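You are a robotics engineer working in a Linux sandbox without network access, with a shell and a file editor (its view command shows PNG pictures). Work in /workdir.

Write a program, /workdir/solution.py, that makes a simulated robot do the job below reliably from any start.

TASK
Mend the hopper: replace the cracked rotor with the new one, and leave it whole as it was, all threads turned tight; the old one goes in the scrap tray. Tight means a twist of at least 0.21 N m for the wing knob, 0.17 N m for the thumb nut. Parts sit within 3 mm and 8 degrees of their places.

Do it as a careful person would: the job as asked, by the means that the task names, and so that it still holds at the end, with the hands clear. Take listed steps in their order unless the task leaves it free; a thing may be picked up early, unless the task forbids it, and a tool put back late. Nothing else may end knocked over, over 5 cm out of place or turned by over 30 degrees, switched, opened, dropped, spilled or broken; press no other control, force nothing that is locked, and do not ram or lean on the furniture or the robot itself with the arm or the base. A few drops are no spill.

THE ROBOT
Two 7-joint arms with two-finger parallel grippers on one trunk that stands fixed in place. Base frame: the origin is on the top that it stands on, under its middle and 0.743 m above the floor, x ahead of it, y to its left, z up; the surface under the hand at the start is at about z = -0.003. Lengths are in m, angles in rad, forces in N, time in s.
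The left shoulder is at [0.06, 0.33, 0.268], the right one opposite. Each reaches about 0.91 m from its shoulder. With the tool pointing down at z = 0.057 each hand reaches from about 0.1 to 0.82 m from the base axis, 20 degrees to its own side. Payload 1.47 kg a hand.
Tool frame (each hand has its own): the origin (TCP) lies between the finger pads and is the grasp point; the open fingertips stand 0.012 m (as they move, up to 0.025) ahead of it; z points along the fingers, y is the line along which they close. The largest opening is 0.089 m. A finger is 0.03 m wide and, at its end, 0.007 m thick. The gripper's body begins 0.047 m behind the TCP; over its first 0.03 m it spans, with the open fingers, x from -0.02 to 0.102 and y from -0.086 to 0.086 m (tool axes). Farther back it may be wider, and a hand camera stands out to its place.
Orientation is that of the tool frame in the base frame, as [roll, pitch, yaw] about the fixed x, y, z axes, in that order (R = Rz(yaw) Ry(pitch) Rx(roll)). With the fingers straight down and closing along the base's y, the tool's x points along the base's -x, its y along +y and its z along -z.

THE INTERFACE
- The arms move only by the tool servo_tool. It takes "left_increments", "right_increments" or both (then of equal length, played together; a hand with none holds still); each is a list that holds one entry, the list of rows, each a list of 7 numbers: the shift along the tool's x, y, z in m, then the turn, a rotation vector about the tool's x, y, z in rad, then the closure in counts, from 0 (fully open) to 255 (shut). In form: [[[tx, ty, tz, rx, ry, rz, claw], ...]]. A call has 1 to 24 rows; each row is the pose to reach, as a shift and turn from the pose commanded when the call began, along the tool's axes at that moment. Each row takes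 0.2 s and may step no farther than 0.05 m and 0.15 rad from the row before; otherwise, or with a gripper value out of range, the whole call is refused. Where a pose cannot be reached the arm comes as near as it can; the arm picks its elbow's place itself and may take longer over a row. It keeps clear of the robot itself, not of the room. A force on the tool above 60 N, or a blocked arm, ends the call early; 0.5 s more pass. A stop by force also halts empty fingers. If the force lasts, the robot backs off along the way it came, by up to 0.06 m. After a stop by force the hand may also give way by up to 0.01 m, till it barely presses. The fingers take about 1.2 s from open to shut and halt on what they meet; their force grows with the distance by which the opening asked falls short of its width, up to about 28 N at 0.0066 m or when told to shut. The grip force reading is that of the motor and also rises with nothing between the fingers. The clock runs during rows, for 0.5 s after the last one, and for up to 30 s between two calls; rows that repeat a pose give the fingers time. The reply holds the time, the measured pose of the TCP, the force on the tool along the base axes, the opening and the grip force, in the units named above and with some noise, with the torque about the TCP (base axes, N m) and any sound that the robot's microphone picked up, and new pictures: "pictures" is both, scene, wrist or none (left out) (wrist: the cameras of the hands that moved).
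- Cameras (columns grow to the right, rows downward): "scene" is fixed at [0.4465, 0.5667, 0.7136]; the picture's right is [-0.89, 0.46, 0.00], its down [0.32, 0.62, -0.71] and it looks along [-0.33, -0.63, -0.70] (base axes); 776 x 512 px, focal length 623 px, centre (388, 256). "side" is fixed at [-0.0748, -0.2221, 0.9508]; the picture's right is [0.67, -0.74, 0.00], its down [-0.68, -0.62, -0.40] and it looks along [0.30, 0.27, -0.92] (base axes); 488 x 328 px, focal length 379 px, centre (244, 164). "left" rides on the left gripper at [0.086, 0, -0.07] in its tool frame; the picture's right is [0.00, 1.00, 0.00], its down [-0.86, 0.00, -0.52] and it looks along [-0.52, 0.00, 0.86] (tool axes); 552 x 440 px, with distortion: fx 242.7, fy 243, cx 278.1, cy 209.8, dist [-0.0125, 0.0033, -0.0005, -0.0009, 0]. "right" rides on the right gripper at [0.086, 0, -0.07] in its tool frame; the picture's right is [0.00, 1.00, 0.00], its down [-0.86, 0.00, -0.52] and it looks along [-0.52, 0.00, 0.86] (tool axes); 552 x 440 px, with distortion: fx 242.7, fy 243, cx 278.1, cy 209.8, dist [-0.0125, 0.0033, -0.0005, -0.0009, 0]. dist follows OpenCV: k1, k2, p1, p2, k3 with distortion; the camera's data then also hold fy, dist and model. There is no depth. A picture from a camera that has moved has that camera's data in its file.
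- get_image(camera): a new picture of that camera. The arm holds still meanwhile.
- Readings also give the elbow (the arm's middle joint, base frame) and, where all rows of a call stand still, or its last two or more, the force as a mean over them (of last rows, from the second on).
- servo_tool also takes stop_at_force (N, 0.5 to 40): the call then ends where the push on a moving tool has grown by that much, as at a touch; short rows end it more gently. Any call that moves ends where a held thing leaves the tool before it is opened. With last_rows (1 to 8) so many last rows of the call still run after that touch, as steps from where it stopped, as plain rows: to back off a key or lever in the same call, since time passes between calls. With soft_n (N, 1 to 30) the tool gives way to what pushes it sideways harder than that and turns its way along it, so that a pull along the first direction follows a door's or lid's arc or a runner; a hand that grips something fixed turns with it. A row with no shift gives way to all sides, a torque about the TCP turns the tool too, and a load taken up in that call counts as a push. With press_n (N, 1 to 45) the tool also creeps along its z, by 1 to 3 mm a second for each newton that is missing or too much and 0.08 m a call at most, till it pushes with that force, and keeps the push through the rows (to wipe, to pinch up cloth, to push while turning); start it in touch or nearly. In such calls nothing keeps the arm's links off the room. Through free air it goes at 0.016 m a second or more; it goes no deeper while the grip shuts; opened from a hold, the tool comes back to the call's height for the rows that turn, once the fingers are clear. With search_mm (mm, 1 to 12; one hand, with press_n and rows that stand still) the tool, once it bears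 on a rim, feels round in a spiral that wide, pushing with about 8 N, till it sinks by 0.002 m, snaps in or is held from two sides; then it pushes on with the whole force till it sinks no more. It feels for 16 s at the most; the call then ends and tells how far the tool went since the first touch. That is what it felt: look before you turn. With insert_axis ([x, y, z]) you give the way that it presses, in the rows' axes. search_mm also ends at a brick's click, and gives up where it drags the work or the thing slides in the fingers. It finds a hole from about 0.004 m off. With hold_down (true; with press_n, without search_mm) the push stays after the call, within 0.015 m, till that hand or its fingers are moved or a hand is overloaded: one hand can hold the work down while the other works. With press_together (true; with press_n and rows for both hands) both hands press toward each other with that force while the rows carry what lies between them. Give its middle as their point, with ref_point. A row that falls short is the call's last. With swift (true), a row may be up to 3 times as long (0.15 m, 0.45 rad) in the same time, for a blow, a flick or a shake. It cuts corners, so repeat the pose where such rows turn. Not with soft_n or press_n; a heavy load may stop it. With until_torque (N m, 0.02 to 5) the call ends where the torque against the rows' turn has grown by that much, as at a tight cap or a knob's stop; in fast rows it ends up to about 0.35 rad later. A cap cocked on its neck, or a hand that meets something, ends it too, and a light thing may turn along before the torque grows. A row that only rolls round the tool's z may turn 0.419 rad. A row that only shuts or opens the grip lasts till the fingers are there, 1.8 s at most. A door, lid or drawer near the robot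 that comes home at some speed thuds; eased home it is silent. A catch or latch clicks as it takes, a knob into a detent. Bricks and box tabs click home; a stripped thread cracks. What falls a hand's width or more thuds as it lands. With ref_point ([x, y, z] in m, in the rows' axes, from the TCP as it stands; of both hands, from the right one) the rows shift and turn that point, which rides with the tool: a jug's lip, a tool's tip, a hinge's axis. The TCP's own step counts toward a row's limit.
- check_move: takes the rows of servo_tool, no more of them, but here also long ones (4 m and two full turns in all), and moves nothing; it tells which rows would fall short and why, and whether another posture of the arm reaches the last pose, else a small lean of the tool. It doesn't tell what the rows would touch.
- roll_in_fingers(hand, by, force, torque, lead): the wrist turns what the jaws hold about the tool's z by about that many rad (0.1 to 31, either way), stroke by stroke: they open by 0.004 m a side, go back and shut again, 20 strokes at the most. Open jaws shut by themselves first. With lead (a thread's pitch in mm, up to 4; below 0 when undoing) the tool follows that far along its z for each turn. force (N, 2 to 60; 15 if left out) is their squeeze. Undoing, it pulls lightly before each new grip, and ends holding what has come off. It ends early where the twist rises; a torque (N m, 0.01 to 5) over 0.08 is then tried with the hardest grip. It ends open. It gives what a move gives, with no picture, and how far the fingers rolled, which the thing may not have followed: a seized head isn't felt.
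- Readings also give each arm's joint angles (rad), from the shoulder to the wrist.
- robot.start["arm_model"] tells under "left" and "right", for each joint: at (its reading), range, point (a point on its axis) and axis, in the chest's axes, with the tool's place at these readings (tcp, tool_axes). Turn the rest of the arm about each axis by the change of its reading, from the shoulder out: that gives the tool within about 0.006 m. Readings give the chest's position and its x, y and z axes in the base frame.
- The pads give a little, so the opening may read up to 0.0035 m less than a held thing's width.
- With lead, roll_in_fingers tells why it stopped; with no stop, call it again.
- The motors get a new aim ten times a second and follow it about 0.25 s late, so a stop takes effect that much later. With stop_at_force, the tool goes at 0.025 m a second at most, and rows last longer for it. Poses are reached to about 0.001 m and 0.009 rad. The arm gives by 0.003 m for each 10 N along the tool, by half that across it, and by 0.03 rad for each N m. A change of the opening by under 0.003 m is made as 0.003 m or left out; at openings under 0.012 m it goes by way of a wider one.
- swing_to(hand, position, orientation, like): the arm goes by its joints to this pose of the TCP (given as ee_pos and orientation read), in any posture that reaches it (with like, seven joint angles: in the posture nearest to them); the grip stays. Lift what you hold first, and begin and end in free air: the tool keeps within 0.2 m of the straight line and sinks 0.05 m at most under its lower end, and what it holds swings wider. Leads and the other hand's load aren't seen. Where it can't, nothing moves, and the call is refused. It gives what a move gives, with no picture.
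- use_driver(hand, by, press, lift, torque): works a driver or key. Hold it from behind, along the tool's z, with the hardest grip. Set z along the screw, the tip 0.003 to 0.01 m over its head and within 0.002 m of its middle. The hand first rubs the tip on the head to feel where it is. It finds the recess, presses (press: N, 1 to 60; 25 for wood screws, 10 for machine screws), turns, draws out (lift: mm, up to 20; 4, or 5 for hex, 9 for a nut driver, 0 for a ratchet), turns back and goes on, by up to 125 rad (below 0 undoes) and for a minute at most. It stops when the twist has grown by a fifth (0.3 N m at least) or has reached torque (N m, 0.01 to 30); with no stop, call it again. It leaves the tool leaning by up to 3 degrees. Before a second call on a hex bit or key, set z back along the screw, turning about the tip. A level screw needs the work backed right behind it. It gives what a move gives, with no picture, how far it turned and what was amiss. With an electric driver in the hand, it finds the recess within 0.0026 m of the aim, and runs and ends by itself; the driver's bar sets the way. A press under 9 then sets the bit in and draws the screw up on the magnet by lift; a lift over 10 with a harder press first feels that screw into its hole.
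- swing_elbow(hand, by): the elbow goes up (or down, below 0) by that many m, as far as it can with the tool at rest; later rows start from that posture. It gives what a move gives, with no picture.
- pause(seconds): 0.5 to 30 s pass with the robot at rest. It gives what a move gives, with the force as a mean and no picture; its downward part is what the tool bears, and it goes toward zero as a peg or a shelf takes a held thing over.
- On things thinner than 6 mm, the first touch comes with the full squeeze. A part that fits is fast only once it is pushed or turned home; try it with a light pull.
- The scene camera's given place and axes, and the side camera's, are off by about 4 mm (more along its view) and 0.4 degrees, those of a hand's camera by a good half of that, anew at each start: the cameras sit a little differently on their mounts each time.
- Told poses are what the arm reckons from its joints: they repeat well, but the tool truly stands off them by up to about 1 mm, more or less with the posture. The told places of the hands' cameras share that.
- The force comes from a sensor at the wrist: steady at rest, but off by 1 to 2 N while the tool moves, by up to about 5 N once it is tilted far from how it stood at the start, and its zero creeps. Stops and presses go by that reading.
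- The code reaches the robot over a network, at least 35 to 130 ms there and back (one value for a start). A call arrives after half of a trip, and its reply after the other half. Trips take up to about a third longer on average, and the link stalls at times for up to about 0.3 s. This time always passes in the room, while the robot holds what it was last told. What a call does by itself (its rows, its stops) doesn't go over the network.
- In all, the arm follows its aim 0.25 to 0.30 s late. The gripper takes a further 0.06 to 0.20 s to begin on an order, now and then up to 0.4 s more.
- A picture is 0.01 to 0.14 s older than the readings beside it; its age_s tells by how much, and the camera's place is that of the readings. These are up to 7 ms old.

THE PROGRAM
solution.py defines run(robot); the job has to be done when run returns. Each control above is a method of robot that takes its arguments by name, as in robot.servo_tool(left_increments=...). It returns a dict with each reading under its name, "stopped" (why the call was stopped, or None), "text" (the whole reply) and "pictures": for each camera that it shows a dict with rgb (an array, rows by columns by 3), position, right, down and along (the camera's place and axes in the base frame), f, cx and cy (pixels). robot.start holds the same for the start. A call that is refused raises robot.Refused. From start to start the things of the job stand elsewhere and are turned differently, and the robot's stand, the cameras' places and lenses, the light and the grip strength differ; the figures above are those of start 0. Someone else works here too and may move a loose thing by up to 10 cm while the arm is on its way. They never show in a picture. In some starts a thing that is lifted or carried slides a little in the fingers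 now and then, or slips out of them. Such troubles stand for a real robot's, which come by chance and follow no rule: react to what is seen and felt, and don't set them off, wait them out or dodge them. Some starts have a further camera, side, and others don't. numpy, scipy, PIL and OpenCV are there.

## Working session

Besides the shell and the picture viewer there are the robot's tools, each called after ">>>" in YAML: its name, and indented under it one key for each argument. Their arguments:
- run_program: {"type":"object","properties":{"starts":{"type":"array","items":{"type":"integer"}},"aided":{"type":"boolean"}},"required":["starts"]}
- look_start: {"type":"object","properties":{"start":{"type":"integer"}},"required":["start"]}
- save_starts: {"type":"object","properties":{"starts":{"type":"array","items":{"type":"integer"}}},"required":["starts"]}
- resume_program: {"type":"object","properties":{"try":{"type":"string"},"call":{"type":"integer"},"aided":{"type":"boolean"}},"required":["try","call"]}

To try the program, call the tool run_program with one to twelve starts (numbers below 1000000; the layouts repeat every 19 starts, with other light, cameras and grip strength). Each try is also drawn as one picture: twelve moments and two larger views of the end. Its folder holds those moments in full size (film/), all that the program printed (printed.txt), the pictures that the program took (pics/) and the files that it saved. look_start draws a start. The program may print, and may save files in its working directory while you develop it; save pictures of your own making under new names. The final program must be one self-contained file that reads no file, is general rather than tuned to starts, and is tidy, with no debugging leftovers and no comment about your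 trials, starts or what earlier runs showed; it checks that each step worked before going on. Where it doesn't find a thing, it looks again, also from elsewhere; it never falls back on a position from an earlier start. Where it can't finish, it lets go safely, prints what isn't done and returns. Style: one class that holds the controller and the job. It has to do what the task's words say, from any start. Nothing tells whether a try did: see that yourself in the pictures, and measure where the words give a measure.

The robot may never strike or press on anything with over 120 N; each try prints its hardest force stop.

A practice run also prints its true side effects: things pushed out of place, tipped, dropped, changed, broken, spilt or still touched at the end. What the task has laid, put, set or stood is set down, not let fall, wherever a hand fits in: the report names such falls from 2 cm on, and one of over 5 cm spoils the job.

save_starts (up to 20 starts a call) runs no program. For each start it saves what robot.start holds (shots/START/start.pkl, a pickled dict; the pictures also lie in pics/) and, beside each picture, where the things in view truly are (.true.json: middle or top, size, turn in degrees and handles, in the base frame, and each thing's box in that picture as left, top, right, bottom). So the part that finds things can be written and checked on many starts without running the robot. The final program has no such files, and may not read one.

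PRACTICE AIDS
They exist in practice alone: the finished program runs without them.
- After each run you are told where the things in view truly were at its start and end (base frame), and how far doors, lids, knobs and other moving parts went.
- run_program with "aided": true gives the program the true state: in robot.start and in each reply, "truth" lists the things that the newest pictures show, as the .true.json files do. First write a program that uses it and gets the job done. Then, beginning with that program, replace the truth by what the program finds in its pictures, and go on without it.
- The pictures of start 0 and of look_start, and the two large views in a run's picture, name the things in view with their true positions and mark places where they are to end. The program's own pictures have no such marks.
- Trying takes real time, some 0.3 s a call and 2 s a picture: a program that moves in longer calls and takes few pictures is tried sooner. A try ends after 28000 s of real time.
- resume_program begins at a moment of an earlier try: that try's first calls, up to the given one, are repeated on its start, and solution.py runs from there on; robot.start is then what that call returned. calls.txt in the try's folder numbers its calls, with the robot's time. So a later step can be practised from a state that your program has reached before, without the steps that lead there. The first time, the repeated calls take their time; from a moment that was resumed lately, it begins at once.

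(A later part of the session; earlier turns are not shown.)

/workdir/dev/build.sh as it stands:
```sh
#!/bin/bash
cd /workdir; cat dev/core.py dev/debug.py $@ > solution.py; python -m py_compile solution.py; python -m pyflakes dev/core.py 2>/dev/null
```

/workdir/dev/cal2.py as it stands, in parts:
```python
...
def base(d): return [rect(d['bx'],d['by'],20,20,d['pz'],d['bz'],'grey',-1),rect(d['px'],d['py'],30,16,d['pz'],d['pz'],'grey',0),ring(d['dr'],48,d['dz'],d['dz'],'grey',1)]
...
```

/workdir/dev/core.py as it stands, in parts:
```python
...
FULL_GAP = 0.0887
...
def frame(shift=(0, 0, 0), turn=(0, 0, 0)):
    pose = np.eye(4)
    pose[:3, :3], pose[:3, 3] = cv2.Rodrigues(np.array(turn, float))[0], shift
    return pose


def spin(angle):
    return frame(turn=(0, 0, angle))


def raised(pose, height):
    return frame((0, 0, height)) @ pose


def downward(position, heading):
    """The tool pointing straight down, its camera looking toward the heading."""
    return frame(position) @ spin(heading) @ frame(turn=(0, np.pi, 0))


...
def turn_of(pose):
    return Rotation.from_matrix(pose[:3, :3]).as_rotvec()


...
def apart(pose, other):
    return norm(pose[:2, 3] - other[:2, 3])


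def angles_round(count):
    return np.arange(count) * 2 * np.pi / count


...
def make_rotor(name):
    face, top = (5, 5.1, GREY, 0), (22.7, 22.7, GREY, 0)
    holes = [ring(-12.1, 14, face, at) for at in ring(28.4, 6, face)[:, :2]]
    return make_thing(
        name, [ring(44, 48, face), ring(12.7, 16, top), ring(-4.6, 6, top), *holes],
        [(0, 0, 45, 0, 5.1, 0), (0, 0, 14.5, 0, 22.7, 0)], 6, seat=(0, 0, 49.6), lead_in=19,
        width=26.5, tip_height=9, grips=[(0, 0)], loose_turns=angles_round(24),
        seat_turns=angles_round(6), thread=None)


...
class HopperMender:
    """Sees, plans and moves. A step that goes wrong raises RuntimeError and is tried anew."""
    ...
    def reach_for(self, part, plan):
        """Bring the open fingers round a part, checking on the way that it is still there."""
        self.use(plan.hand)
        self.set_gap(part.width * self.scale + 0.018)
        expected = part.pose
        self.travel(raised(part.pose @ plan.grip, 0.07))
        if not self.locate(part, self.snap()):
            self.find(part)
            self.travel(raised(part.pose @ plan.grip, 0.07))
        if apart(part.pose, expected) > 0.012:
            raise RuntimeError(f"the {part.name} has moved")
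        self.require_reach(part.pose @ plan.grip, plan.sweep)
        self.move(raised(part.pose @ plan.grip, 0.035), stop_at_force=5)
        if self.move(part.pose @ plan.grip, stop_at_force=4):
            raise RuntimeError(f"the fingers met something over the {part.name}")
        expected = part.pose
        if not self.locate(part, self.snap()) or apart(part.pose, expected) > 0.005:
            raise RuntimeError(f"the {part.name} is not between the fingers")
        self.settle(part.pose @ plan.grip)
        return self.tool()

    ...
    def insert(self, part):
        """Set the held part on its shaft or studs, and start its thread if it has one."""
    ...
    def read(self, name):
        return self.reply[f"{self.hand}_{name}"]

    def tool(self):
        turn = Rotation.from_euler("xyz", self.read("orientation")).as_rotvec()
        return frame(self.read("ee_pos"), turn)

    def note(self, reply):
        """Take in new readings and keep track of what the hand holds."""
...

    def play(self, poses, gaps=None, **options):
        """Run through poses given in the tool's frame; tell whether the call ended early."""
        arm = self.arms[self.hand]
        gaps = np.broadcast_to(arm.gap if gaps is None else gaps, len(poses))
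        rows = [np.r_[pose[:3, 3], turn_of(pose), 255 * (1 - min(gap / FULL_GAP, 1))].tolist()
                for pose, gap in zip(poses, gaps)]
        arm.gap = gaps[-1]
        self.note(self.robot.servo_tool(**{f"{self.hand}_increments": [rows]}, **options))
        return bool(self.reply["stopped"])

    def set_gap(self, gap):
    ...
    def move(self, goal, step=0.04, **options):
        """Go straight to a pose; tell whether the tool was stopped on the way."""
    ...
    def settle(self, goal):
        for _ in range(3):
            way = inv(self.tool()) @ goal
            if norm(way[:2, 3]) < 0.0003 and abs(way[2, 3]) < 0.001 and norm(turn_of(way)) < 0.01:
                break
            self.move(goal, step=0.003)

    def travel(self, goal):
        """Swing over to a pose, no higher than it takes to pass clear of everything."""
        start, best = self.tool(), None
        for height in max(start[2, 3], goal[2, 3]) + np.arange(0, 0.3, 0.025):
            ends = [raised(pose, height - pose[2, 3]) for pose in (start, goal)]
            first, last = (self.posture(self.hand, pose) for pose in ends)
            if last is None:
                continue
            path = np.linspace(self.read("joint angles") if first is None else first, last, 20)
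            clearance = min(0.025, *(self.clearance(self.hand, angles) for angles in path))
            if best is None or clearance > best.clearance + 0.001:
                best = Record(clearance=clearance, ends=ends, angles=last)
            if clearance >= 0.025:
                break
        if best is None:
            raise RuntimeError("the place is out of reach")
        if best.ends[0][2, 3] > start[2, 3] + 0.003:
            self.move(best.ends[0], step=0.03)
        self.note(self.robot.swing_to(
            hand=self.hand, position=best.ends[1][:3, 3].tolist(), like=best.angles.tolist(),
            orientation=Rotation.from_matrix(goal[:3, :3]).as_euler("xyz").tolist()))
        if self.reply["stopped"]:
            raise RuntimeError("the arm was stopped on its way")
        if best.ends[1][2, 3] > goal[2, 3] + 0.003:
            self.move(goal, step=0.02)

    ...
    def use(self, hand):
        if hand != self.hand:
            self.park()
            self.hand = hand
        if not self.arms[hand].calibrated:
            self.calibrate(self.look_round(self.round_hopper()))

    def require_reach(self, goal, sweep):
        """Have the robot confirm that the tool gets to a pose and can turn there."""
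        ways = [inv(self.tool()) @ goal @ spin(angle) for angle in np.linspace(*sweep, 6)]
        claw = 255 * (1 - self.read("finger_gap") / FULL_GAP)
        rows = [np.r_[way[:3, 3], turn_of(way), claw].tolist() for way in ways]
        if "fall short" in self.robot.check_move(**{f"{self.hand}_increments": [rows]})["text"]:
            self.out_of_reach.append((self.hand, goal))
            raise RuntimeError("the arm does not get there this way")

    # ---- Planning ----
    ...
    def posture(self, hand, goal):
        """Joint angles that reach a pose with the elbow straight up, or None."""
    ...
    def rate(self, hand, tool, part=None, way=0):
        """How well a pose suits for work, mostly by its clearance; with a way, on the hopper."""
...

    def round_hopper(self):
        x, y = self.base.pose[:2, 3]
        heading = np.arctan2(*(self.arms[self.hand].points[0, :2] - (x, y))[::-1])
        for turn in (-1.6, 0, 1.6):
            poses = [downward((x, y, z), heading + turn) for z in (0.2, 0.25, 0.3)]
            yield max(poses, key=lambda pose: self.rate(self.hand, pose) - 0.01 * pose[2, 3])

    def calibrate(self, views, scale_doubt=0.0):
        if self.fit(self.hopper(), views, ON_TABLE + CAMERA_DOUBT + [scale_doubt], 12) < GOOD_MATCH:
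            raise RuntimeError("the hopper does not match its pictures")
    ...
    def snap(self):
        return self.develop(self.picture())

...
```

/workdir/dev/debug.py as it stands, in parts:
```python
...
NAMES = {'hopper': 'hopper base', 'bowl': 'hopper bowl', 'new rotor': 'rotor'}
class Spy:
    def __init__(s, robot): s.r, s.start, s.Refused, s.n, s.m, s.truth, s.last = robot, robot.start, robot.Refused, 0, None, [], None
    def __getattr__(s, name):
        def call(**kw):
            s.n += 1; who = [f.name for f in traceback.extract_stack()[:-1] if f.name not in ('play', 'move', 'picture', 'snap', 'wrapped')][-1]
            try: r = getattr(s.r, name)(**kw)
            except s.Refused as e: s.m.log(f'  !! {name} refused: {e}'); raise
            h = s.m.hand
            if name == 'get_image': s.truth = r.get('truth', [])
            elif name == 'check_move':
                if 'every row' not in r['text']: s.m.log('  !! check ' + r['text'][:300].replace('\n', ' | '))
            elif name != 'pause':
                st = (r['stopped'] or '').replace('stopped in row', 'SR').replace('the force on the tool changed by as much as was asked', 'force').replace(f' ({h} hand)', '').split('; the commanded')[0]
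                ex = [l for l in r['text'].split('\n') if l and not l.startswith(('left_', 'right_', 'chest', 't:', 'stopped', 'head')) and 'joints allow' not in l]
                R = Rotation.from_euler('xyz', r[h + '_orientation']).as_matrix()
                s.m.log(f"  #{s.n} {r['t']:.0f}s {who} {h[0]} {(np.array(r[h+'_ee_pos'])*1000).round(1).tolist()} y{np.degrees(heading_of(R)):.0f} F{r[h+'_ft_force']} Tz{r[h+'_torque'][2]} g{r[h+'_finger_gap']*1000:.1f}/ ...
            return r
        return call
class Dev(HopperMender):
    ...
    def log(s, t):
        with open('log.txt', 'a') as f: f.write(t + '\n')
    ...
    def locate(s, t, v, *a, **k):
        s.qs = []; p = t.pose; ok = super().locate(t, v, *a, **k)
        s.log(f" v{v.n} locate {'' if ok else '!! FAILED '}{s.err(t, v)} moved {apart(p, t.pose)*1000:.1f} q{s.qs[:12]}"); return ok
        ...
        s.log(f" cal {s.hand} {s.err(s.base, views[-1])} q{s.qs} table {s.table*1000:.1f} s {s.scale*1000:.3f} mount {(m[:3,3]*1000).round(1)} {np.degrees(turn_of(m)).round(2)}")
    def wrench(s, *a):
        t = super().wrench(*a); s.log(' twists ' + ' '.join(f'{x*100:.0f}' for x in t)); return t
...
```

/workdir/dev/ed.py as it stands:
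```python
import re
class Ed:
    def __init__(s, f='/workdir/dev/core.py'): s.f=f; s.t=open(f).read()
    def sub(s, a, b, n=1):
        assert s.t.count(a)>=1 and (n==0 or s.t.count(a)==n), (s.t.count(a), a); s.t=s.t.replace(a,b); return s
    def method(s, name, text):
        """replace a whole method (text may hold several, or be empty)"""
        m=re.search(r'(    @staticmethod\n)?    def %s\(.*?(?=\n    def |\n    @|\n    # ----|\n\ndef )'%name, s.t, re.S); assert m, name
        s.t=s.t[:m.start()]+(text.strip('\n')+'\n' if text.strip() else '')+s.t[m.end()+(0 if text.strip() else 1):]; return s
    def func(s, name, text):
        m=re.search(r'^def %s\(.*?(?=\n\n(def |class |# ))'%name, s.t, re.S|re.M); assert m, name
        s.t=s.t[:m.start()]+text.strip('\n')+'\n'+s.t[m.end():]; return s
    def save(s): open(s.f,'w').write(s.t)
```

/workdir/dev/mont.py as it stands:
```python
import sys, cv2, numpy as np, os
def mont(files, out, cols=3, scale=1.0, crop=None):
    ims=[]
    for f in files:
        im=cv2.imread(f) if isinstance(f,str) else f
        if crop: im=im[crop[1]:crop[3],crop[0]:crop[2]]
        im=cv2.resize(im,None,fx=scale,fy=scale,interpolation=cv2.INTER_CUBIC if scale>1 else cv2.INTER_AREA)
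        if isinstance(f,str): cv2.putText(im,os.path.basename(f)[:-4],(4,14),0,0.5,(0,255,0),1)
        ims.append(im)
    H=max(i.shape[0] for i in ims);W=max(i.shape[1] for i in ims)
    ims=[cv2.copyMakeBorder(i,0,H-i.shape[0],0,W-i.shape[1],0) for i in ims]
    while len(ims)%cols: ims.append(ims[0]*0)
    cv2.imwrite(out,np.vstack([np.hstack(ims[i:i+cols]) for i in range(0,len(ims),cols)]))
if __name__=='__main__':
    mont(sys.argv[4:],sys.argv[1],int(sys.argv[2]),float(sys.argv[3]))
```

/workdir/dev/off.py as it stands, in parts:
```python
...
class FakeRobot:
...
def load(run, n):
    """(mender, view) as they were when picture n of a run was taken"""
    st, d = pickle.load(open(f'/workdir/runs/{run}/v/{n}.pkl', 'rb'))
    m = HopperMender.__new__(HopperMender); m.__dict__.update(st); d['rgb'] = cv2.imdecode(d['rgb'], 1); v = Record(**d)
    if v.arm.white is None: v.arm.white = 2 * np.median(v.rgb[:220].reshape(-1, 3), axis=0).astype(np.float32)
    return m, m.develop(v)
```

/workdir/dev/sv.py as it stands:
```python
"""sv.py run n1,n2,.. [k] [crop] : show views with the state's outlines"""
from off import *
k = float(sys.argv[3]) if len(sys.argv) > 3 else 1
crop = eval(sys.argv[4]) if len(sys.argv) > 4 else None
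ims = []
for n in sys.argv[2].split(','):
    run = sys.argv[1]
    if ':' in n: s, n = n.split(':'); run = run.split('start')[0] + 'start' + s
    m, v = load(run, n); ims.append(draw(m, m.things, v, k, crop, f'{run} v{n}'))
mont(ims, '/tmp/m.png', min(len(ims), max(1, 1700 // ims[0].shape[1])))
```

```bash
cd /workdir; grep -B4 -A1 -m1 '!! check' runs/023_start0/log.txt | cut -c1-330; echo; grep -B4 -A6 -m1 '!! check' runs/023_start7/log.txt | cut -c1-330; echo; grep -B6 -m1 'TROUBLE' runs/023_start1/log.txt | cut -c1-150;echo; for s in 2 9; do grep -B6 -m1 'TROUBLE' runs/023_start$s/log.txt | cut -c1-150; echo; done;  grep -B4 -m1 'TROUBLE' runs/023_start7/log.txt | cut -c1-150; echo; grep -B4 -A8 -m1 'refused' runs/023_start4/log.txt | cut -c1-150; grep -B8 -m1 'come away' runs/023_start4/log.txt | cut -c1-150
```

```text
  #345 781s travel l [209.9,11.8,323.7] y-158 F[-0.2,-0.9,-0.2] Tz0.0 g20.4/28.0  
  #346 783s travel l [210.7,13.1,148.0] y-158 F[-0.3,-1.0,-0.1] Tz0.0 g20.4/28.0  
 v35 held wing knob err [-0.7,-0.4,0.3] 0.8d tilt 0/0 slid [-0.2, -0.2, 0.0] q[0.94]
 v35 locate hopper err [0.1,0.1,-0.5] -0.1d tilt 0/0 moved 0.1 q[0.88]
  !! check left hand would fall short: row 5, 6 (row 5: the arm would meet the robot's body; short by 0.0 m and 0.489 rad; another posture of the arm reaches the last pose)
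!! TROUBLE the arm does not get there this way

  #220 545s set_gap l [321.1,505.7,156.3] y135 F[-0.4,-0.2,-0.3] Tz-0.01 g40.9/0.1  
  #221 546s travel l [321.3,506.2,171.2] y135 F[-0.4,-0.1,-0.1] Tz-0.01 g40.9/0.1  
  #222 548s travel l [329.8,130.7,171.7] y83 F[-0.4,-0.1,-0.1] Tz0.0 g40.9/0.1  
 v22 locate wing knob err [0.1,0.3,0.1] -0.4d tilt 0/0 moved 0.5 q[0.87]
  !! check left hand would fall short: row 6 (row 6: joint 2, 7 at its end (1 is at the shoulder); short by 0.002 m and 0.105 rad; another posture of the arm reaches the last pose)
!! TROUBLE the arm does not get there this way
  #226 550s set_gap l [330.0,131.1,171.7] y84 F[-0.4,-0.2,0.0] Tz-0.01 g40.9/0.0  
  #227 551s withdraw l [329.6,131.2,181.2] y84 F[-0.5,-0.2,-0.2] Tz0.0 g40.9/0.0  
  #228 552s set_gap l [329.6,131.3,181.0] y84 F[-0.5,-0.1,-0.1] Tz-0.01 g40.9/0.2  
  #229 553s withdraw l [329.6,131.3,181.0] y84 F[-0.5,-0.2,-0.1] Tz-0.01 g40.9/0.0  
 plan wing knob right score 11 head 84 lean 0

  #300 688s travel l [398.5,368.8,96.6] y-17 F[0.1,0.1,0.1] Tz0.0 g48.0/0.0  
 v29 locate new rotor err [-0.0,0.4,-0.5] -0.3d tilt 0/0 moved 0.7 q[0.99]
  #304 691s reach_for l [398.4,369.8,61.5] y-17 F[0.1,0.0,-0.1] Tz0.0 g48.0/0.0  
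  #305 693s reach_for l [398.0,370.6,26.3] y-17 F[0.2,-0.1,-0.2] Tz0.0 g48.0/0.2  
 v30 locate new rotor err [-0.1,0.6,-0.5] -0.3d tilt 0/0 moved 0.2 q[0.93]
  #308 696s set_gap l [398.0,370.6,26.5] y-17 F[0.1,0.0,-0.1] Tz-0.01 g26.0/28.1  
!! TROUBLE the fingers do not hold the new rotor

  #101 256s release l [168.0,-50.9,99.7] y180 F[0.1,0.5,0.5] Tz0.01 g41.2/0.0  
 v11 locate thumb nut err [-0.1,-0.2,-0.3] 0.0d tilt 0/0 moved 2.9 q[0.77]
== take off the thumb nut (call 103)
 plan thumb nut right score 3 head 133 lean 0
  #104 261s travel l [169.5,-50.0,550.1] y180 F[0.3,0.0,0.1] Tz0.0 g41.2/0.0  
  #105 263s travel l [339.4,330.6,549.5] y-180 F[0.0,0.1,0.5] Tz0.01 g41.2/0.0  
!! TROUBLE the place is out of reach

  #34 51s touch_down l [315.7,50.3,23.4] y-180 F[-0.1,-0.1,0.1] Tz0.0 g12.4/0.0 SR 9: force 
 cal left hopper err [-0.5,-0.4,0.2] -0.1d tilt 0/0 q[0.84] table -2.1 s 1.070 mount [ 0.5  0.6 -3.2] [-0.24 -0.11 -0.08]
== take off the thumb nut (call 34)
 plan thumb nut right score 12 head -106 lean 0
  #35 56s travel l [314.0,48.7,549.7] y180 F[0.0,0.0,-0.1] Tz0.0 g12.4/0.1  
  #36 58s travel l [339.8,330.4,550.4] y-180 F[-0.1,-0.2,-0.2] Tz0.0 g12.4/0.1  
!! TROUBLE the place is out of reach

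 v12 locate thumb nut err [0.5,-0.2,0.3] 0.2d tilt 0/0 moved 2.6 q[0.6, 0.62, 0.1, 0.07, 0.19, 0.1, 0.54, 0.63]
  #111 278s reach_for l [317.8,26.4,114.7] y84 F[-0.3,-0.1,0.0] Tz-0.02 g44.0/0.0  
  #112 280s reach_for l [318.9,25.7,79.4] y84 F[-0.4,-0.2,-0.1] Tz-0.01 g44.0/0.0  
 v13 locate !! FAILED thumb nut err [0.5,-0.2,0.3] 0.2d tilt 0/0 moved 0.0 q[0.53, 0.04, 0.53, 0.27, 0.52, 0.07]
!! TROUBLE the thumb nut is not between the fingers

  #153 413s set_gap l [141.1,8.4,90.2] y66 F[0.5,-0.2,-0.2] Tz0.01 g25.2/27.2  
  #154 414s take l [141.5,8.4,110.3] y66 F[0.6,0.1,-0.2] Tz0.01 g25.2/27.5  
  #155 416s take l [141.4,8.4,140.6] y66 F[0.5,0.0,-0.4] Tz0.01 g25.2/27.1  
  #156 417s travel l [141.3,8.1,190.1] y66 F[0.5,-0.2,0.1] Tz0.01 g25.2/27.0  
  !! swing_to refused: it found no way there; nothing moved
!! TROUBLE it found no way there; nothing moved
  #158 418s withdraw l [141.3,8.1,190.0] y66 F[0.5,0.1,-0.5] Tz0.0 g25.2/27.1  
  !! swing_to refused: it found no way there; nothing moved
  #160 423s lower_here l [141.1,8.3,86.3] y66 F[0.5,0.4,1.1] Tz0.01 g25.2/26.9 SR 3: force 
  #161 424s set_gap l [141.1,8.4,86.3] y66 F[0.5,0.0,0.6] Tz0.02 g40.3/0.0  
  #162 426s withdraw l [141.3,8.6,183.0] y66 F[0.7,0.1,0.3] Tz0.01 g40.3/0.1  
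 plan thumb nut left score 0 head 36 lean 0
  #163 428s set_gap l [141.3,8.4,182.8] y66 F[0.4,0.2,0.1] Tz0.01 g43.2/0.1  
  #169 433s reach_for l [141.2,8.4,121.1] y36 F[0.4,-0.1,0.4] Tz0.02 g43.2/0.1  
  #170 435s reach_for l [141.2,8.0,86.9] y36 F[0.2,0.3,0.2] Tz0.01 g43.2/0.1  
 v15 locate thumb nut err [0.2,0.6,-0.3] 0.0d tilt 0/0 moved 0.4 q[0.84]
  #173 437s settle l [140.9,7.8,85.9] y36 F[0.2,0.3,0.3] Tz0.02 g43.2/0.1  
  #174 438s settle l [142.0,8.7,85.8] y36 F[0.3,0.1,0.3] Tz0.02 g43.2/0.2  
  #175 439s settle l [141.2,8.1,87.0] y36 F[0.6,0.0,0.5] Tz0.01 g43.2/0.1  
  #176 440s set_gap l [141.2,8.1,86.9] y36 F[0.3,0.5,0.6] Tz0.02 g25.2/28.1  
  #177 442s take l [140.5,9.2,87.0] y36 F[-1.4,2.7,1.3] Tz0.01 g25.2/28.0 SR 1: force 
!! TROUBLE the thumb nut does not come away
```

```bash
cd /workdir; for s in 0 1 3 4; do awk '/cal left/{print $0} /plan (cracked|new) rotor/{p=$0; f=1} f&&/set_gap/&&/\/2[0-9]\./{print p, $(NF); f=0}' runs/023_start$s/log.txt | sed 's/.* table/table/' | cut -c1-80; done; grep -h sink runs/023*/log.txt; python - <<'E'
import sys; sys.path.insert(0,'dev')
from off import *
m=HopperMender(FakeRobot(2)); print(m.arms['left'].limits.T, m.arms['right'].limits.T)
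E
cd dev; python sv.py 023_start7 12,13,9,4:12,4:13,4:9 1
```

```text
table -2.9 s 0.998 mount [-0.8  1.4  1.2] [-0.05  0.06  0.17]
 plan cracked rotor left score 30 head -83 lean 0 g26.9/27.7
 plan new rotor left score 30 head -66 lean 0 g26.9/28.3
table -9.2 s 1.119 mount [-0.6 -0.1  1.3] [-0.26 -0.16 -0.17]
 plan cracked rotor left score 30 head -73 lean 0 g30.0/27.4
 plan new rotor left score 30 head -17 lean 0 g26.0/28.1
 plan new rotor left score 30 head -17 lean 0 g26.0/28.2
 plan new rotor left score 30 head -17 lean 0 g26.0/28.1
 plan new rotor left score 30 head -18 lean 0 g26.0/27.2
 plan new rotor left score 30 head -18 lean 0 g26.0/28.0
 plan new rotor left score 30 head -18 lean 0 g26.0/27.6
table -1.4 s 1.080 mount [-2.4 -0.3 -2.5] [ 0.01  0.07 -0.18]
 plan cracked rotor left score 30 head 171 lean 0 g28.8/27.6
 plan new rotor left score 24 head -29 lean 14 g28.8/28.4
table -7.2 s 1.093 mount [ 1.7 -0.3 -0.3] [ 0.15 -0.07 -0.35]
 plan cracked rotor left score 30 head -148 lean 0 g29.2/27.5
 plan new rotor left score 30 head -138 lean 0 g28.1/27.7
  #323 746s sink l [210.3,12.3,118.8] y-143 F[-0.4,-1.0,0.1] Tz0.0 g26.9/27.6  
  #324 747s sink l [210.1,12.2,103.0] y-144 F[-0.2,-1.0,-0.1] Tz0.0 g26.9/27.7  
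  #325 751s sink l [210.2,11.9,80.7] y-144 F[0.1,-0.9,0.6] Tz0.0 g26.9/28.2 SR 14: force 
 sink [0.1, -0.1, -0.2]
  #326 765s sink l [299.5,181.7,128.8] y-69 F[-0.6,0.3,-0.3] Tz-0.01 g28.8/27.7  
  #327 766s sink l [300.2,181.4,111.7] y-69 F[-0.6,0.2,-0.2] Tz-0.01 g28.8/27.6  
  #328 770s sink l [300.9,181.1,88.6] y-69 F[-0.9,0.2,0.7] Tz0.0 g28.8/28.4 SR 14: force 
 sink [0.7, -0.1, 0.4]
  #343 691s sink l [228.1,65.9,122.5] y137 F[0.5,0.0,-0.4] Tz0.0 g28.1/27.8  
  #344 693s sink l [228.0,65.7,104.7] y137 F[0.2,0.1,-0.6] Tz0.0 g28.1/28.2  
  #345 696s sink l [228.3,64.9,82.7] y137 F[0.2,0.0,0.6] Tz-0.01 g28.1/28.0 SR 13: force 
 sink [0.5, -0.7, 1.3]
[[-3.05433 -2.02458 -3.05433 -0.05236 -3.05433 -1.65806 -3.05433]
 [ 3.05433  2.05949  3.05433  3.15905  3.05433  3.10669  3.05433]] [[-3.05433 -2.02458 -3.05433 -0.05236 -3.05433 -1.65806 -3.05433]
 [ 3.05433  2.05949  3.05433  3.15905  3.05433  3.10669  3.05433]]
```

View /tmp/m.png

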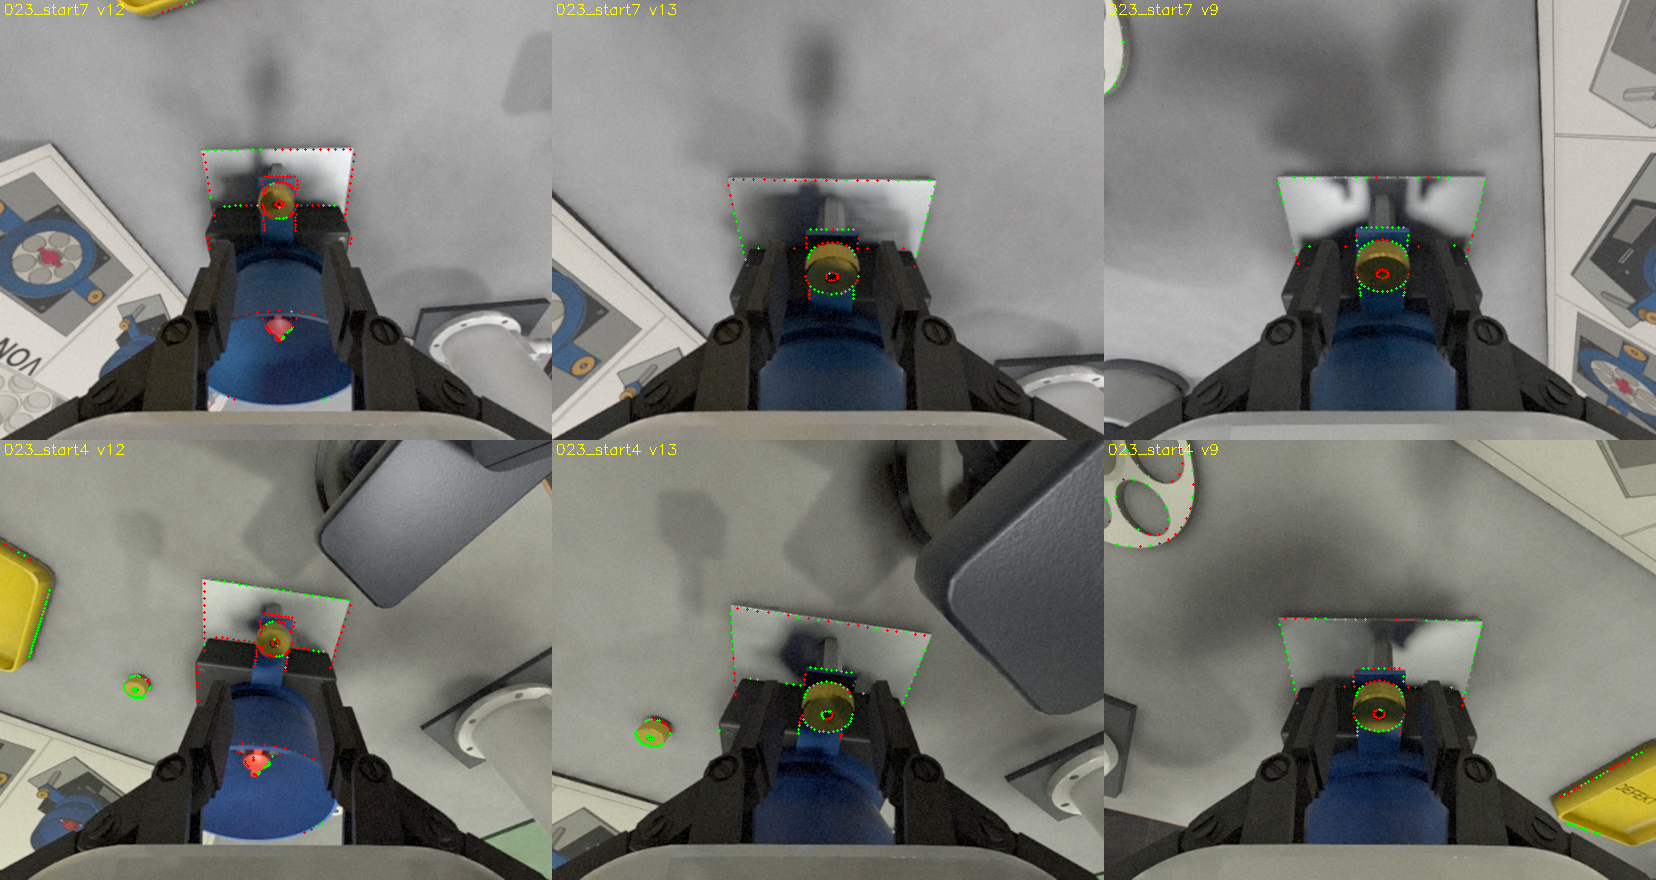

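```bash
cd /workdir/dev; python - <<'E'
from ed import Ed
e=Ed()
e.sub("width=26.5, tip_height=9","width=25, tip_height=9")
e.sub('''        if not self.locate(part, self.snap()) or apart(part.pose, expected) > 0.005:
''','''        if self.locate(part, self.snap()) and apart(part.pose, expected) > 0.005:
''')
e.sub('''def angles_round(count):''','''def rows_for(poses, gaps):
    """The robot's rows for poses in the tool's frame; their turn may go on past half a turn."""
    rows, last = [], np.zeros(3)
    for pose, gap in zip(poses, np.broadcast_to(gaps, len(poses))):
        short = turn_of(pose)
        long = short * (1 - 2 * np.pi / max(norm(short), 1e-9))
        last = long if norm(long - last) < norm(short - last) - 1 else short
        rows.append(np.r_[pose[:3, 3], last, 255 * (1 - min(gap / FULL_GAP, 1))].tolist())
    return rows


def angles_round(count):''')
e.method('play','''
    def play(self, poses, gaps=None, **options):
        """Run through poses given in the tool's frame; tell whether the call ended early."""
        arm = self.arms[self.hand]
        gaps = np.atleast_1d(arm.gap if gaps is None else gaps)
        arm.gap = gaps[-1]
        options[f"{self.hand}_increments"] = [rows_for(poses, gaps)]
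        self.note(self.robot.servo_tool(**options))
        return bool(self.reply["stopped"])
''')
e.method('require_reach','''
    def require_reach(self, goal, sweep):
        """Have the robot confirm that the tool gets to a pose and can turn there."""
        poses = [inv(self.tool()) @ goal @ spin(angle) for angle in np.linspace(*sweep, 6)]
        rows = rows_for(poses, self.read("finger_gap"))
        if "fall short" in self.robot.check_move(**{f"{self.hand}_increments": [rows]})["text"]:
            self.out_of_reach.append((self.hand, goal))
            raise RuntimeError("the arm does not get there this way")
''')
e.sub('''    def travel(self, goal):
        """Swing over''','''    def travel(self, goal):
        """Go over to a pose; if the robot finds no way there, give its mast a wider berth."""
        try:
            self.swing(goal)
        except self.robot.Refused:
            start, end = (raised(pose, max(0, self.table + 0.25 - pose[2, 3]))
                          for pose in (self.tool(), goal))
            first, last = (frame((max(0, 0.23 - pose[0, 3]), 0, 0)) @ pose for pose in (start, end))
            self.move(start)
            self.move(first, step=0.02)
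            self.swing(last)
            self.move(end, step=0.02)
            self.move(goal, step=0.02)

    def swing(self, goal):
        """Swing over''')
e.method('round_hopper','''
    def round_hopper(self):
        x, y = self.base.pose[:2, 3]
        heading = np.arctan2(*(self.arms[self.hand].points[0, :2] - (x, y))[::-1])
        for turn in (-1.6, 0, 1.6):
            poses = [downward((x, y, z), heading + turn + more)
                     for z in (0.2, 0.25, 0.3) for more in (0, 0.4, -0.4)]
            yield max(poses, key=lambda pose: round(self.rate(self.hand, pose), 2))
''')
e.save()
d=Ed('/workdir/dev/debug.py')
d.sub("class Spy:", '''_print = print
def print(*a):
    open('log.txt', 'a').write('PRINT ' + ' '.join(map(str, a)) + '\\n')
    if a[0].startswith(('Not done', 'The hopper')): _print(a[0][:50])
class Spy:''')
d.sub("    def wrench(s, *a):", '''    def settle(s, goal):
        gain = [0.4, 0.7, 1.0][s.robot.n % 3]; es = []
        for _ in range(6):
            way = inv(s.tool()) @ goal; es.append(round(float(norm(way[:2, 3]) * 1000), 2))
            if norm(way[:2, 3]) < 0.0004 and abs(way[2, 3]) < 0.0015 and norm(turn_of(way)) < 0.015: break
            s.play([frame(gain * way[:3, 3], gain * turn_of(way))])
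        s.log(f'  #settle {gain} {es}')
    def wrench(s, *a):''')
d.save()
E
bash build.sh; python - <<'E'
from off import *
m,v=load('023_start2',11); m.reply=start(2); m.hand='right'
x,y=m.base.pose[:2,3]
for h in range(-180,180,30):
    p=downward((x,y,0.25),np.radians(h)); a=m.posture('right',p); print(h, None if a is None else a.round(2), round(m.rate('right',p),3))
E
```

```text
-180 [ 1.22 -0.01  0.    1.99  0.    1.16  1.22] 0.01
-150 [ 1.22 -0.01  0.    1.99  0.    1.16  0.7 ] 0.01
-120 [ 1.22 -0.01  0.    1.99  0.    1.16  0.17] 0.011
-90 [ 1.22 -0.01  0.    1.99  0.    1.16 -0.35] 0.011
-60 [ 1.22 -0.01  0.    1.99  0.    1.16 -0.88] 0.011
-30 [ 1.22 -0.01  0.    1.99  0.    1.16 -1.4 ] 0.011
0 [ 1.22 -0.01  0.    1.99  0.    1.16 -1.92] 0.012
30 [ 1.22 -0.01  0.    1.99  0.    1.16 -2.45] 0.012
60 [ 1.22 -0.01  0.    1.99  0.    1.16 -2.97] 0.012
90 [ 1.22 -0.01  0.    1.99  0.    1.16  2.79] 0.009
120 [ 1.22 -0.01  0.    1.99  0.    1.16  2.27] 0.01
150 [ 1.22 -0.01  0.    1.99  0.    1.16  1.74] 0.01
```

```bash
cd /workdir/dev; python - <<'E'
from ed import Ed
e=Ed()
e.sub('''        for height in max(start[2, 3], goal[2, 3]) + np.arange(0, 0.3, 0.025):
            ends = [raised(pose, height - pose[2, 3]) for pose in (start, goal)]
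''','''        for height in self.table + np.arange(0.15, 0.5, 0.025):
            ends = [at_least(pose, height) for pose in (start, goal)]
''')
e.sub('''def downward(position''','''def at_least(pose, height):
    return raised(pose, max(0, height - pose[2, 3]))


def downward(position''')
e.sub('''            start, end = (raised(pose, max(0, self.table + 0.25 - pose[2, 3]))
                          for pose in (self.tool(), goal))
''','''            start, end = (at_least(pose, self.table + 0.25) for pose in (self.tool(), goal))
''')
e.sub("raised(self.tool(), max(0, self.table + 0.19 - self.tool()[2, 3]))","at_least(self.tool(), self.table + 0.19)")
e.sub("raised(self.tool(), 0.42 - self.tool()[2, 3])","at_least(self.tool(), 0.42)")
e.save()
E
bash build.sh
```

```text
(no output)
```

>>> run_program:
  starts: [0,1,2,4,7,9]
  aided: true

```text
start 0: the program ran to its end; ended at 1515 s after 628 calls; force stops 0; side effects: none; picture: runs/024_start0/film.png
truly, at the start (base frame, m): hopper base middle [0.211, 0.012, 0.038], turned -83.0 degrees; rotor middle [0.268, 0.227, 0.009], turned -66.0 degrees; hopper bowl middle [0.211, 0.012, 0.082], turned -83.0 degrees; wing knob middle [0.211, 0.012, 0.079], turned -83.0 degrees; thumb nut middle [0.2, 0.106, 0.057], turned -83.0 degrees; thumb nut middle [0.222, -0.083, 0.057], turned -83.0 degrees; cracked rotor middle [0.211, 0.012, 0.058], turned -83.0 degrees; scrap tray top [0.242, -0.232, 0.001], turned -91.0 degrees; leaflet middle [0.48, -0.043, 0.135], turned -94.0 degrees; scrap tray middle [0.242, -0.232, 0.009], turned -91.0 degrees
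truly, at the end (base frame, m): hopper base middle [0.21, 0.012, 0.038], turned -83.0 degrees; rotor middle [0.21, 0.012, 0.058], turned -143.0 degrees; hopper bowl middle [0.21, 0.013, 0.082], turned -84.0 degrees; wing knob middle [0.21, 0.012, 0.079], turned -125.0 degrees; thumb nut middle [0.199, 0.107, 0.057], turned -68.0 degrees; thumb nut middle [0.221, -0.082, 0.057], turned -114.0 degrees; cracked rotor middle [0.242, -0.234, 0.013], turned -90.0 degrees; scrap tray top [0.242, -0.232, 0.001], turned -91.0 degrees
The hopper is mended.

start 1: the program ran to its end; ended at 1537 s after 680 calls; force stops 0; side effects: none; picture: runs/024_start1/film.png
truly, at the start (base frame, m): hopper base middle [0.275, 0.08, 0.037], turned -73.0 degrees; rotor middle [0.398, 0.37, 0.004], turned -47.0 degrees; hopper bowl middle [0.275, 0.08, 0.086], turned -73.0 degrees; wing knob middle [0.275, 0.08, 0.083], turned -73.0 degrees; thumb nut middle [0.244, 0.182, 0.059], turned -73.0 degrees; thumb nut middle [0.306, -0.022, 0.059], turned -73.0 degrees; cracked rotor middle [0.275, 0.08, 0.059], turned -73.0 degrees; scrap tray top [0.311, -0.233, -0.005], turned -92.0 degrees; leaflet middle [0.607, 0.023, 0.128], turned -95.0 degrees; scrap tray middle [0.311, -0.233, 0.003], turned -92.0 degrees; insulating tape middle [0.631, -0.422, 0.001], turned 88.0 degrees
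truly, at the end (base frame, m): hopper base middle [0.267, 0.09, 0.037], turned -73.0 degrees; rotor middle [0.267, 0.09, 0.059], turned -133.0 degrees; hopper bowl middle [0.267, 0.09, 0.086], turned -73.0 degrees; wing knob middle [0.267, 0.09, 0.083], turned 5.0 degrees; thumb nut middle [0.236, 0.192, 0.059], turned 59.0 degrees; thumb nut middle [0.299, -0.012, 0.059], turned 62.0 degrees; cracked rotor middle [0.311, -0.234, 0.008], turned -91.0 degrees; scrap tray top [0.311, -0.233, -0.005], turned -92.0 degrees
The hopper is mended.

start 2: the program ran to its end; ended at 1432 s after 600 calls; force stops 0; side effects: none; picture: runs/024_start2/film.png
truly, at the start (base frame, m): hopper base middle [0.221, 0.111, 0.031], turned -47.0 degrees; rotor middle [0.263, 0.337, 0.002], turned -115.0 degrees; hopper bowl middle [0.221, 0.111, 0.075], turned -47.0 degrees; wing knob middle [0.221, 0.111, 0.073], turned -47.0 degrees; thumb nut middle [0.157, 0.18, 0.051], turned -47.0 degrees; thumb nut middle [0.286, 0.042, 0.051], turned -47.0 degrees; cracked rotor middle [0.221, 0.111, 0.051], turned -47.0 degrees; scrap tray top [0.313, -0.144, -0.005], turned -84.0 degrees; leaflet middle [0.557, 0.119, 0.118], turned -95.0 degrees; scrap tray middle [0.313, -0.144, 0.002], turned -84.0 degrees; oil can middle [0.571, 0.679, 0.088], turned -64.0 degrees; insulating tape middle [0.655, -0.288, 0.001], turned -84.0 degrees
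truly, at the end (base frame, m): hopper base middle [0.221, 0.112, 0.031], turned -47.0 degrees; rotor middle [0.221, 0.112, 0.051], turned -167.0 degrees; hopper bowl middle [0.222, 0.111, 0.075], turned -47.0 degrees; wing knob middle [0.221, 0.112, 0.073], turned 13.0 degrees; thumb nut middle [0.157, 0.181, 0.051], turned 49.0 degrees; thumb nut middle [0.285, 0.042, 0.051], turned 41.0 degrees; cracked rotor middle [0.314, -0.145, 0.006], turned -53.0 degrees; scrap tray top [0.313, -0.144, -0.005], turned -84.0 degrees
The hopper is mended.

start 4: the program did not end by itself; ended at 27762 s after 27553 calls; force stops 0; side effects: hopper nut1 is still touched; picture: runs/024_start4/film.png
truly, at the start (base frame, m): hopper base middle [0.229, 0.064, 0.038], turned -147.0 degrees; rotor middle [0.332, 0.302, 0.006], turned 177.0 degrees; hopper bowl middle [0.229, 0.064, 0.086], turned -147.0 degrees; wing knob middle [0.229, 0.064, 0.083], turned -147.0 degrees; thumb nut middle [0.316, 0.121, 0.059], turned -147.0 degrees; thumb nut middle [0.141, 0.008, 0.059], turned -147.0 degrees; cracked rotor middle [0.229, 0.064, 0.06], turned -147.0 degrees; scrap tray top [0.314, -0.238, -0.003], turned -87.0 degrees; leaflet middle [0.557, -0.035, 0.127], turned -81.0 degrees; scrap tray middle [0.314, -0.238, 0.004], turned -87.0 degrees; oil can middle [0.621, 0.568, 0.09], turned -67.0 degrees
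truly, at the end (base frame, m): hopper base middle [0.229, 0.064, 0.038], turned -147.0 degrees; rotor middle [0.332, 0.302, 0.006], turned 177.0 degrees; hopper bowl middle [0.229, 0.064, 0.086], turned -147.0 degrees; wing knob middle [0.229, 0.064, 0.083], turned -147.0 degrees; thumb nut middle [0.366, -0.026, 0.001], turned -172.0 degrees; thumb nut middle [0.152, -0.125, 0.219], turned 180.0 degrees; cracked rotor middle [0.229, 0.064, 0.06], turned -147.0 degrees; scrap tray top [0.314, -0.238, -0.003], turned -87.0 degrees; scrap tray middle [0.314, -0.238, 0.004], turned -87.0 degrees; leaflet middle [0.557, -0.035, 0.127], turned -81.0 degrees

start 7: the simulator could not run this start; take another

start 9: the program ran to its end; ended at 1240 s after 659 calls; force stops 0; side effects: none; picture: runs/024_start9/film.png
truly, at the start (base frame, m): hopper base middle [0.178, 0.117, 0.041], turned -106.0 degrees; rotor middle [0.298, 0.368, 0.01], turned 105.0 degrees; hopper bowl middle [0.178, 0.117, 0.088], turned -106.0 degrees; wing knob middle [0.178, 0.117, 0.086], turned -106.0 degrees; thumb nut middle [0.206, 0.215, 0.062], turned -106.0 degrees; thumb nut middle [0.149, 0.019, 0.062], turned -106.0 degrees; cracked rotor middle [0.178, 0.117, 0.063], turned -106.0 degrees; scrap tray top [0.243, -0.182, 0.002], turned -93.0 degrees; leaflet middle [0.557, -0.027, 0.14], turned -95.0 degrees; scrap tray middle [0.243, -0.182, 0.009], turned -93.0 degrees; fifty cent tube middle [0.318, 1.013, 0.057], turned -88.0 degrees
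truly, at the end (base frame, m): 
Not done: fit the thumb nut; fit the thumb nut.
```

```bash
cd /workdir; grep -A12 -m1 'refused' runs/024_start4/log.txt | cut -c1-220; ls runs/024_start7 | head -3; for s in 0 1 2 9; do echo "-- $s"; grep -E '!!|twists|^ sink' runs/024_start$s/log.txt | cut -c1-150 | head -40; done
```

```text
  !! swing_to refused: it found no way there; nothing moved
  #157 416s travel l [140.9,7.5,243.2] y56 F[0.6,0.0,-0.6] Tz0.01 g25.2/27.5  
  #158 418s travel l [230.1,7.9,242.1] y56 F[0.3,0.0,-0.2] Tz0.01 g25.2/27.3  
  #159 419s swing l [229.2,-125.6,242.3] y45 F[0.5,0.0,-0.4] Tz0.01 g25.2/27.6  
  #160 421s travel l [152.9,-125.0,243.5] y45 F[0.8,-0.1,-0.2] Tz0.01 g25.2/27.3  !! ['left hand out of reach,approached as far as the arm can: row 5 (row 5: the arm would meet the other arm; short by 0.012 m and 0.0 rad
  #161 422s travel l [153.0,-124.9,240.7] y45 F[0.7,0.2,-0.2] Tz0.01 g25.2/27.4  !! ['left hand out of reach,approached as far as the arm can: row 1 (row 1: the arm would meet the other arm; short by 0.017 m and 0.0 rad)
 v14 held thumb nut err [1.6,1.1,-2.4] -0.0d tilt 3/0 slid [-0.9, 0.5, 1.6] q[0.42, 0.43, 0.67]
  #164 424s touch_down l [153.0,-124.9,240.8] y45 F[0.5,0.0,-0.1] Tz0.01 g25.2/27.2  !! ['left hand out of reach,approached as far as the arm can: row 1 (row 1: the arm would meet the other arm; short by 0.034 m and 0.0 
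  #165 425s touch_down l [153.0,-124.9,240.8] y45 F[0.4,0.2,-0.2] Tz0.01 g25.2/26.9  !! ['left hand out of reach,approached as far as the arm can: row 2 (row 2: the arm would meet the other arm; short by 0.004 m and 0.0 
  #166 426s touch_down l [153.0,-124.9,240.8] y45 F[0.5,0.1,-0.4] Tz0.01 g25.2/27.2  !! ['left hand out of reach,approached as far as the arm can: row 2 (row 2: the arm would meet the other arm; short by 0.004 m and 0.0 
  #167 427s touch_down l [153.0,-124.9,240.8] y45 F[0.9,0.1,-0.1] Tz0.01 g25.2/27.3  !! ['left hand out of reach,approached as far as the arm can: row 2 (row 2: the arm would meet the other arm; short by 0.004 m and 0.0 
  #168 428s touch_down l [153.0,-124.9,240.8] y45 F[0.6,0.0,-0.2] Tz0.01 g25.2/27.6  !! ['left hand out of reach,approached as far as the arm can: row 2 (row 2: the arm would meet the other arm; short by 0.004 m and 0.0 
  #169 429s touch_down l [153.0,-124.9,240.8] y45 F[0.6,-0.1,-0.2] Tz0.01 g25.2/27.2  !! ['left hand out of reach,approached as far as the arm can: row 2 (row 2: the arm would meet the other arm; short by 0.004 m and 0.0
-- 0
 twists -1 -0 -0 -1 -1 -1 -0
 twists 4 3 2 1 1 -0 1
 twists 11 7 9 18 14 14 9 4 1 2 2 2 2
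 sink [0.2, -0.5, 0.0]
!! TROUBLE the wing knob is not between the fingers
 sink [-0.2, -0.2, -0.1]
 twists 12 14 15 14 13 14 11 12 11 9 6 8 7 8 6 4 5 5 13 17 19 19 18 16 21 19 19 59
 sink [-0.1, 0.2, 0.5]
 sink [0.0, -0.2, 0.9]
 twists 23 25 26
 sink [-0.1, -1.0, 0.0]
 twists 15 20 24 23 13 18 12 11 1 3 12 19 10 5 1 9 20 24
-- 1
 twists -4 2 -0 2 1 2 -0
 twists 4 3 2 2 3 2 3
 twists 17 14 10 5 2 2 2 3 2
 sink [0.2, -0.3, 0.1]
 sink !! FAILED [0.6, 0.2, 1.8]
 sink !! FAILED [0.3, 0.9, 1.8]
 sink !! FAILED [1.0, 0.5, 2.0]
!! TROUBLE the wing knob does not go on
 sink [0.1, 0.2, 0.9]
 twists 13 13 11 16 14 18 18 17 18 18 20 19 18 18 18 18 14 16 17 17 26 29 49
 sink [0.0, -0.2, -0.3]
 sink [0.1, 1.5, 0.3]
 twists 6 16 16 26 17 16 15 9 23 26
 sink [0.2, -0.4, 0.5]
 twists 34 28 25
-- 2
 twists 6 -2 -1 2 -0 -0 2
 v16 locate !! FAILED thumb nut err [-0.1,0.2,-0.2] -0.4d tilt 0/0 moved 0.0 q[0.53, 0.52, 0.09, 0.18, 0.04, 0.06]
 twists 2 3 3 2 3 4 3
 twists 15 10 9 7 1 2 2 2 2
 sink [0.0, -0.3, 0.9]
 sink [0.2, -0.3, -0.1]
 twists 15 16 16 16 16 31 39
 sink [0.7, -0.4, 0.7]
 sink [-0.5, 1.3, 0.3]
 twists 17 25 32 33
 sink [-1.3, -0.1, 0.2]
 twists 41 40 37
-- 9
 twists 7 -1 -0 2 2 1 1
 v16 locate !! FAILED thumb nut err [0.2,-0.3,0.2] 0.0d tilt 0/0 moved 0.0 q[0.55, 0.55, 0.07, 0.0, 0.1, 0.06]
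 twists 2 1 -0 -0 1 1 -1
 twists 20 15 12 7 2 3 2 2 1
!! TROUBLE the new rotor is not between the fingers
  #362 827s sink l [176.4,119.0,86.7] y74 F[4.7,-6.0,1.9] Tz0.02 g28.4/27.8  !! ['the left tool went since the first touch: [-0.0011,0.0025,0.0]']
 sink [-1.0, 2.4, -0.3]
 sink [-0.0, -0.0, 0.4]
 twists 14 16 16 17 19 20 20 20 21 20 30 28 27 24 23 20 21 19 18 15 19 15 16 15 12 17 14 26 42
 sink [-0.1, 0.1, -0.2]
  #513 1091s swing r [267.3,221.0,199.6] y-119 F[-5.6,1.6,0.2] Tz-0.01 g0.0/22.5 stopped: the held thing left the tool !! ['heard: thud']
!! TROUBLE the thumb nut slipped out of the fingers
 v48 locate !! FAILED thumb nut at [267. 220.  -2.] no truth moved 0.0 q[0.0, 0.0, 0.0, 0.0, 0.0, 0.05]
 v49 locate !! FAILED thumb nut at [267. 220.  -2.] no truth moved 0.0 q[0.0, 0.0, 0.0, 0.0, 0.0, 0.0]
 v50 locate !! FAILED thumb nut at [267. 220.  -2.] no truth moved 0.0 q[0.0, 0.0, 0.0, 0.0, 0.0, 0.0]
 v51 locate !! FAILED thumb nut at [267. 220.  -2.] no truth moved 0.0 q[0.0, 0.0, 0.0, 0.0, 0.0, 0.0]
 v52 locate !! FAILED thumb nut at [267. 220.  -2.] no truth moved 0.0 q[0.0, 0.0, 0.0, 0.0, 0.0, 0.0]
 v53 locate !! FAILED thumb nut at [267. 220.  -2.] no truth moved 0.0 q[0.0, 0.0, 0.0, 0.44, 0.0, 0.0]
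 v54 locate !! FAILED thumb nut at [267. 220.  -2.] no truth moved 0.0 q[0.0, 0.0, 0.0, 0.0, 0.0, 0.0]
!! TROUBLE the thumb nut is not to be seen
 v55 locate !! FAILED thumb nut at [267. 220.  -2.] no truth moved 0.0 q[0.0, 0.0, 0.0, 0.0, 0.0, 0.0]
 v56 locate !! FAILED thumb nut at [267. 220.  -2.] no truth moved 0.0 q[0.0, 0.0, 0.0, 0.0, 0.0, 0.0]
 v57 locate !! FAILED thumb nut at [267. 220.  -2.] no truth moved 0.0 q[0.0, 0.0, 0.0, 0.0, 0.0, 0.0]
 v58 locate !! FAILED thumb nut at [267. 220.  -2.] no truth moved 0.0 q[0.0, 0.0, 0.0, 0.0, 0.0, 0.0]
 v59 locate !! FAILED thumb nut at [267. 220.  -2.] no truth moved 0.0 q[0.0, 0.0, 0.0, 0.0, 0.0, 0.0]
 v60 locate !! FAILED thumb nut at [267. 220.  -2.] no truth moved 0.0 q[0.0, 0.0, 0.0, 0.44, 0.0, 0.0]
 v61 locate !! FAILED thumb nut at [267. 220.  -2.] no truth moved 0.0 q[0.09, 0.0, 0.0, 0.0, 0.0, 0.0]
!! TROUBLE the thumb nut is not to be seen
 v62 locate !! FAILED thumb nut at [267. 220.  -2.] no truth moved 0.0 q[0.0, 0.0, 0.0, 0.0, 0.0, 0.0]
 v63 locate !! FAILED thumb nut at [267. 220.  -2.] no truth moved 0.0 q[0.0, 0.0, 0.0, 0.0, 0.0, 0.0]
 v64 locate !! FAILED thumb nut at [267. 220.  -2.] no truth moved 0.0 q[0.0, 0.0, 0.0, 0.0, 0.0, 0.0]
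 v65 locate !! FAILED thumb nut at [267. 220.  -2.] no truth moved 0.0 q[0.0, 0.0, 0.0, 0.0, 0.0, 0.0]
 v66 locate !! FAILED thumb nut at [267. 220.  -2.] no truth moved 0.0 q[0.0, 0.0, 0.0, 0.0, 0.0, 0.0]
 v67 locate !! FAILED thumb nut at [267. 220.  -2.] no truth moved 0.0 q[0.0, 0.0, 0.0, 0.0, 0.4, 0.0]
 v68 locate !! FAILED thumb nut at [267. 220.  -2.] no truth moved 0.0 q[0.05, 0.0, 0.0, 0.0, 0.0, 0.0]
!! TROUBLE the thumb nut is not to be seen
 v69 locate !! FAILED thumb nut at [267. 220.  -2.] no truth moved 0.0 q[0.0, 0.0, 0.0, 0.0, 0.0, 0.0]
 v70 locate !! FAILED thumb nut at [267. 220.  -2.] no truth moved 0.0 q[0.0, 0.0, 0.0, 0.0, 0.0, 0.0]
 v71 locate !! FAILED thumb nut at [267. 220.  -2.] no truth moved 0.0 q[0.0, 0.0, 0.0, 0.0, 0.0, 0.0]
 v72 locate !! FAILED thumb nut at [267. 220.  -2.] no truth moved 0.0 q[0.0, 0.0, 0.0, 0.0, 0.0, 0.0]ls: cannot access 'runs/024_start7': No such file or directory
```

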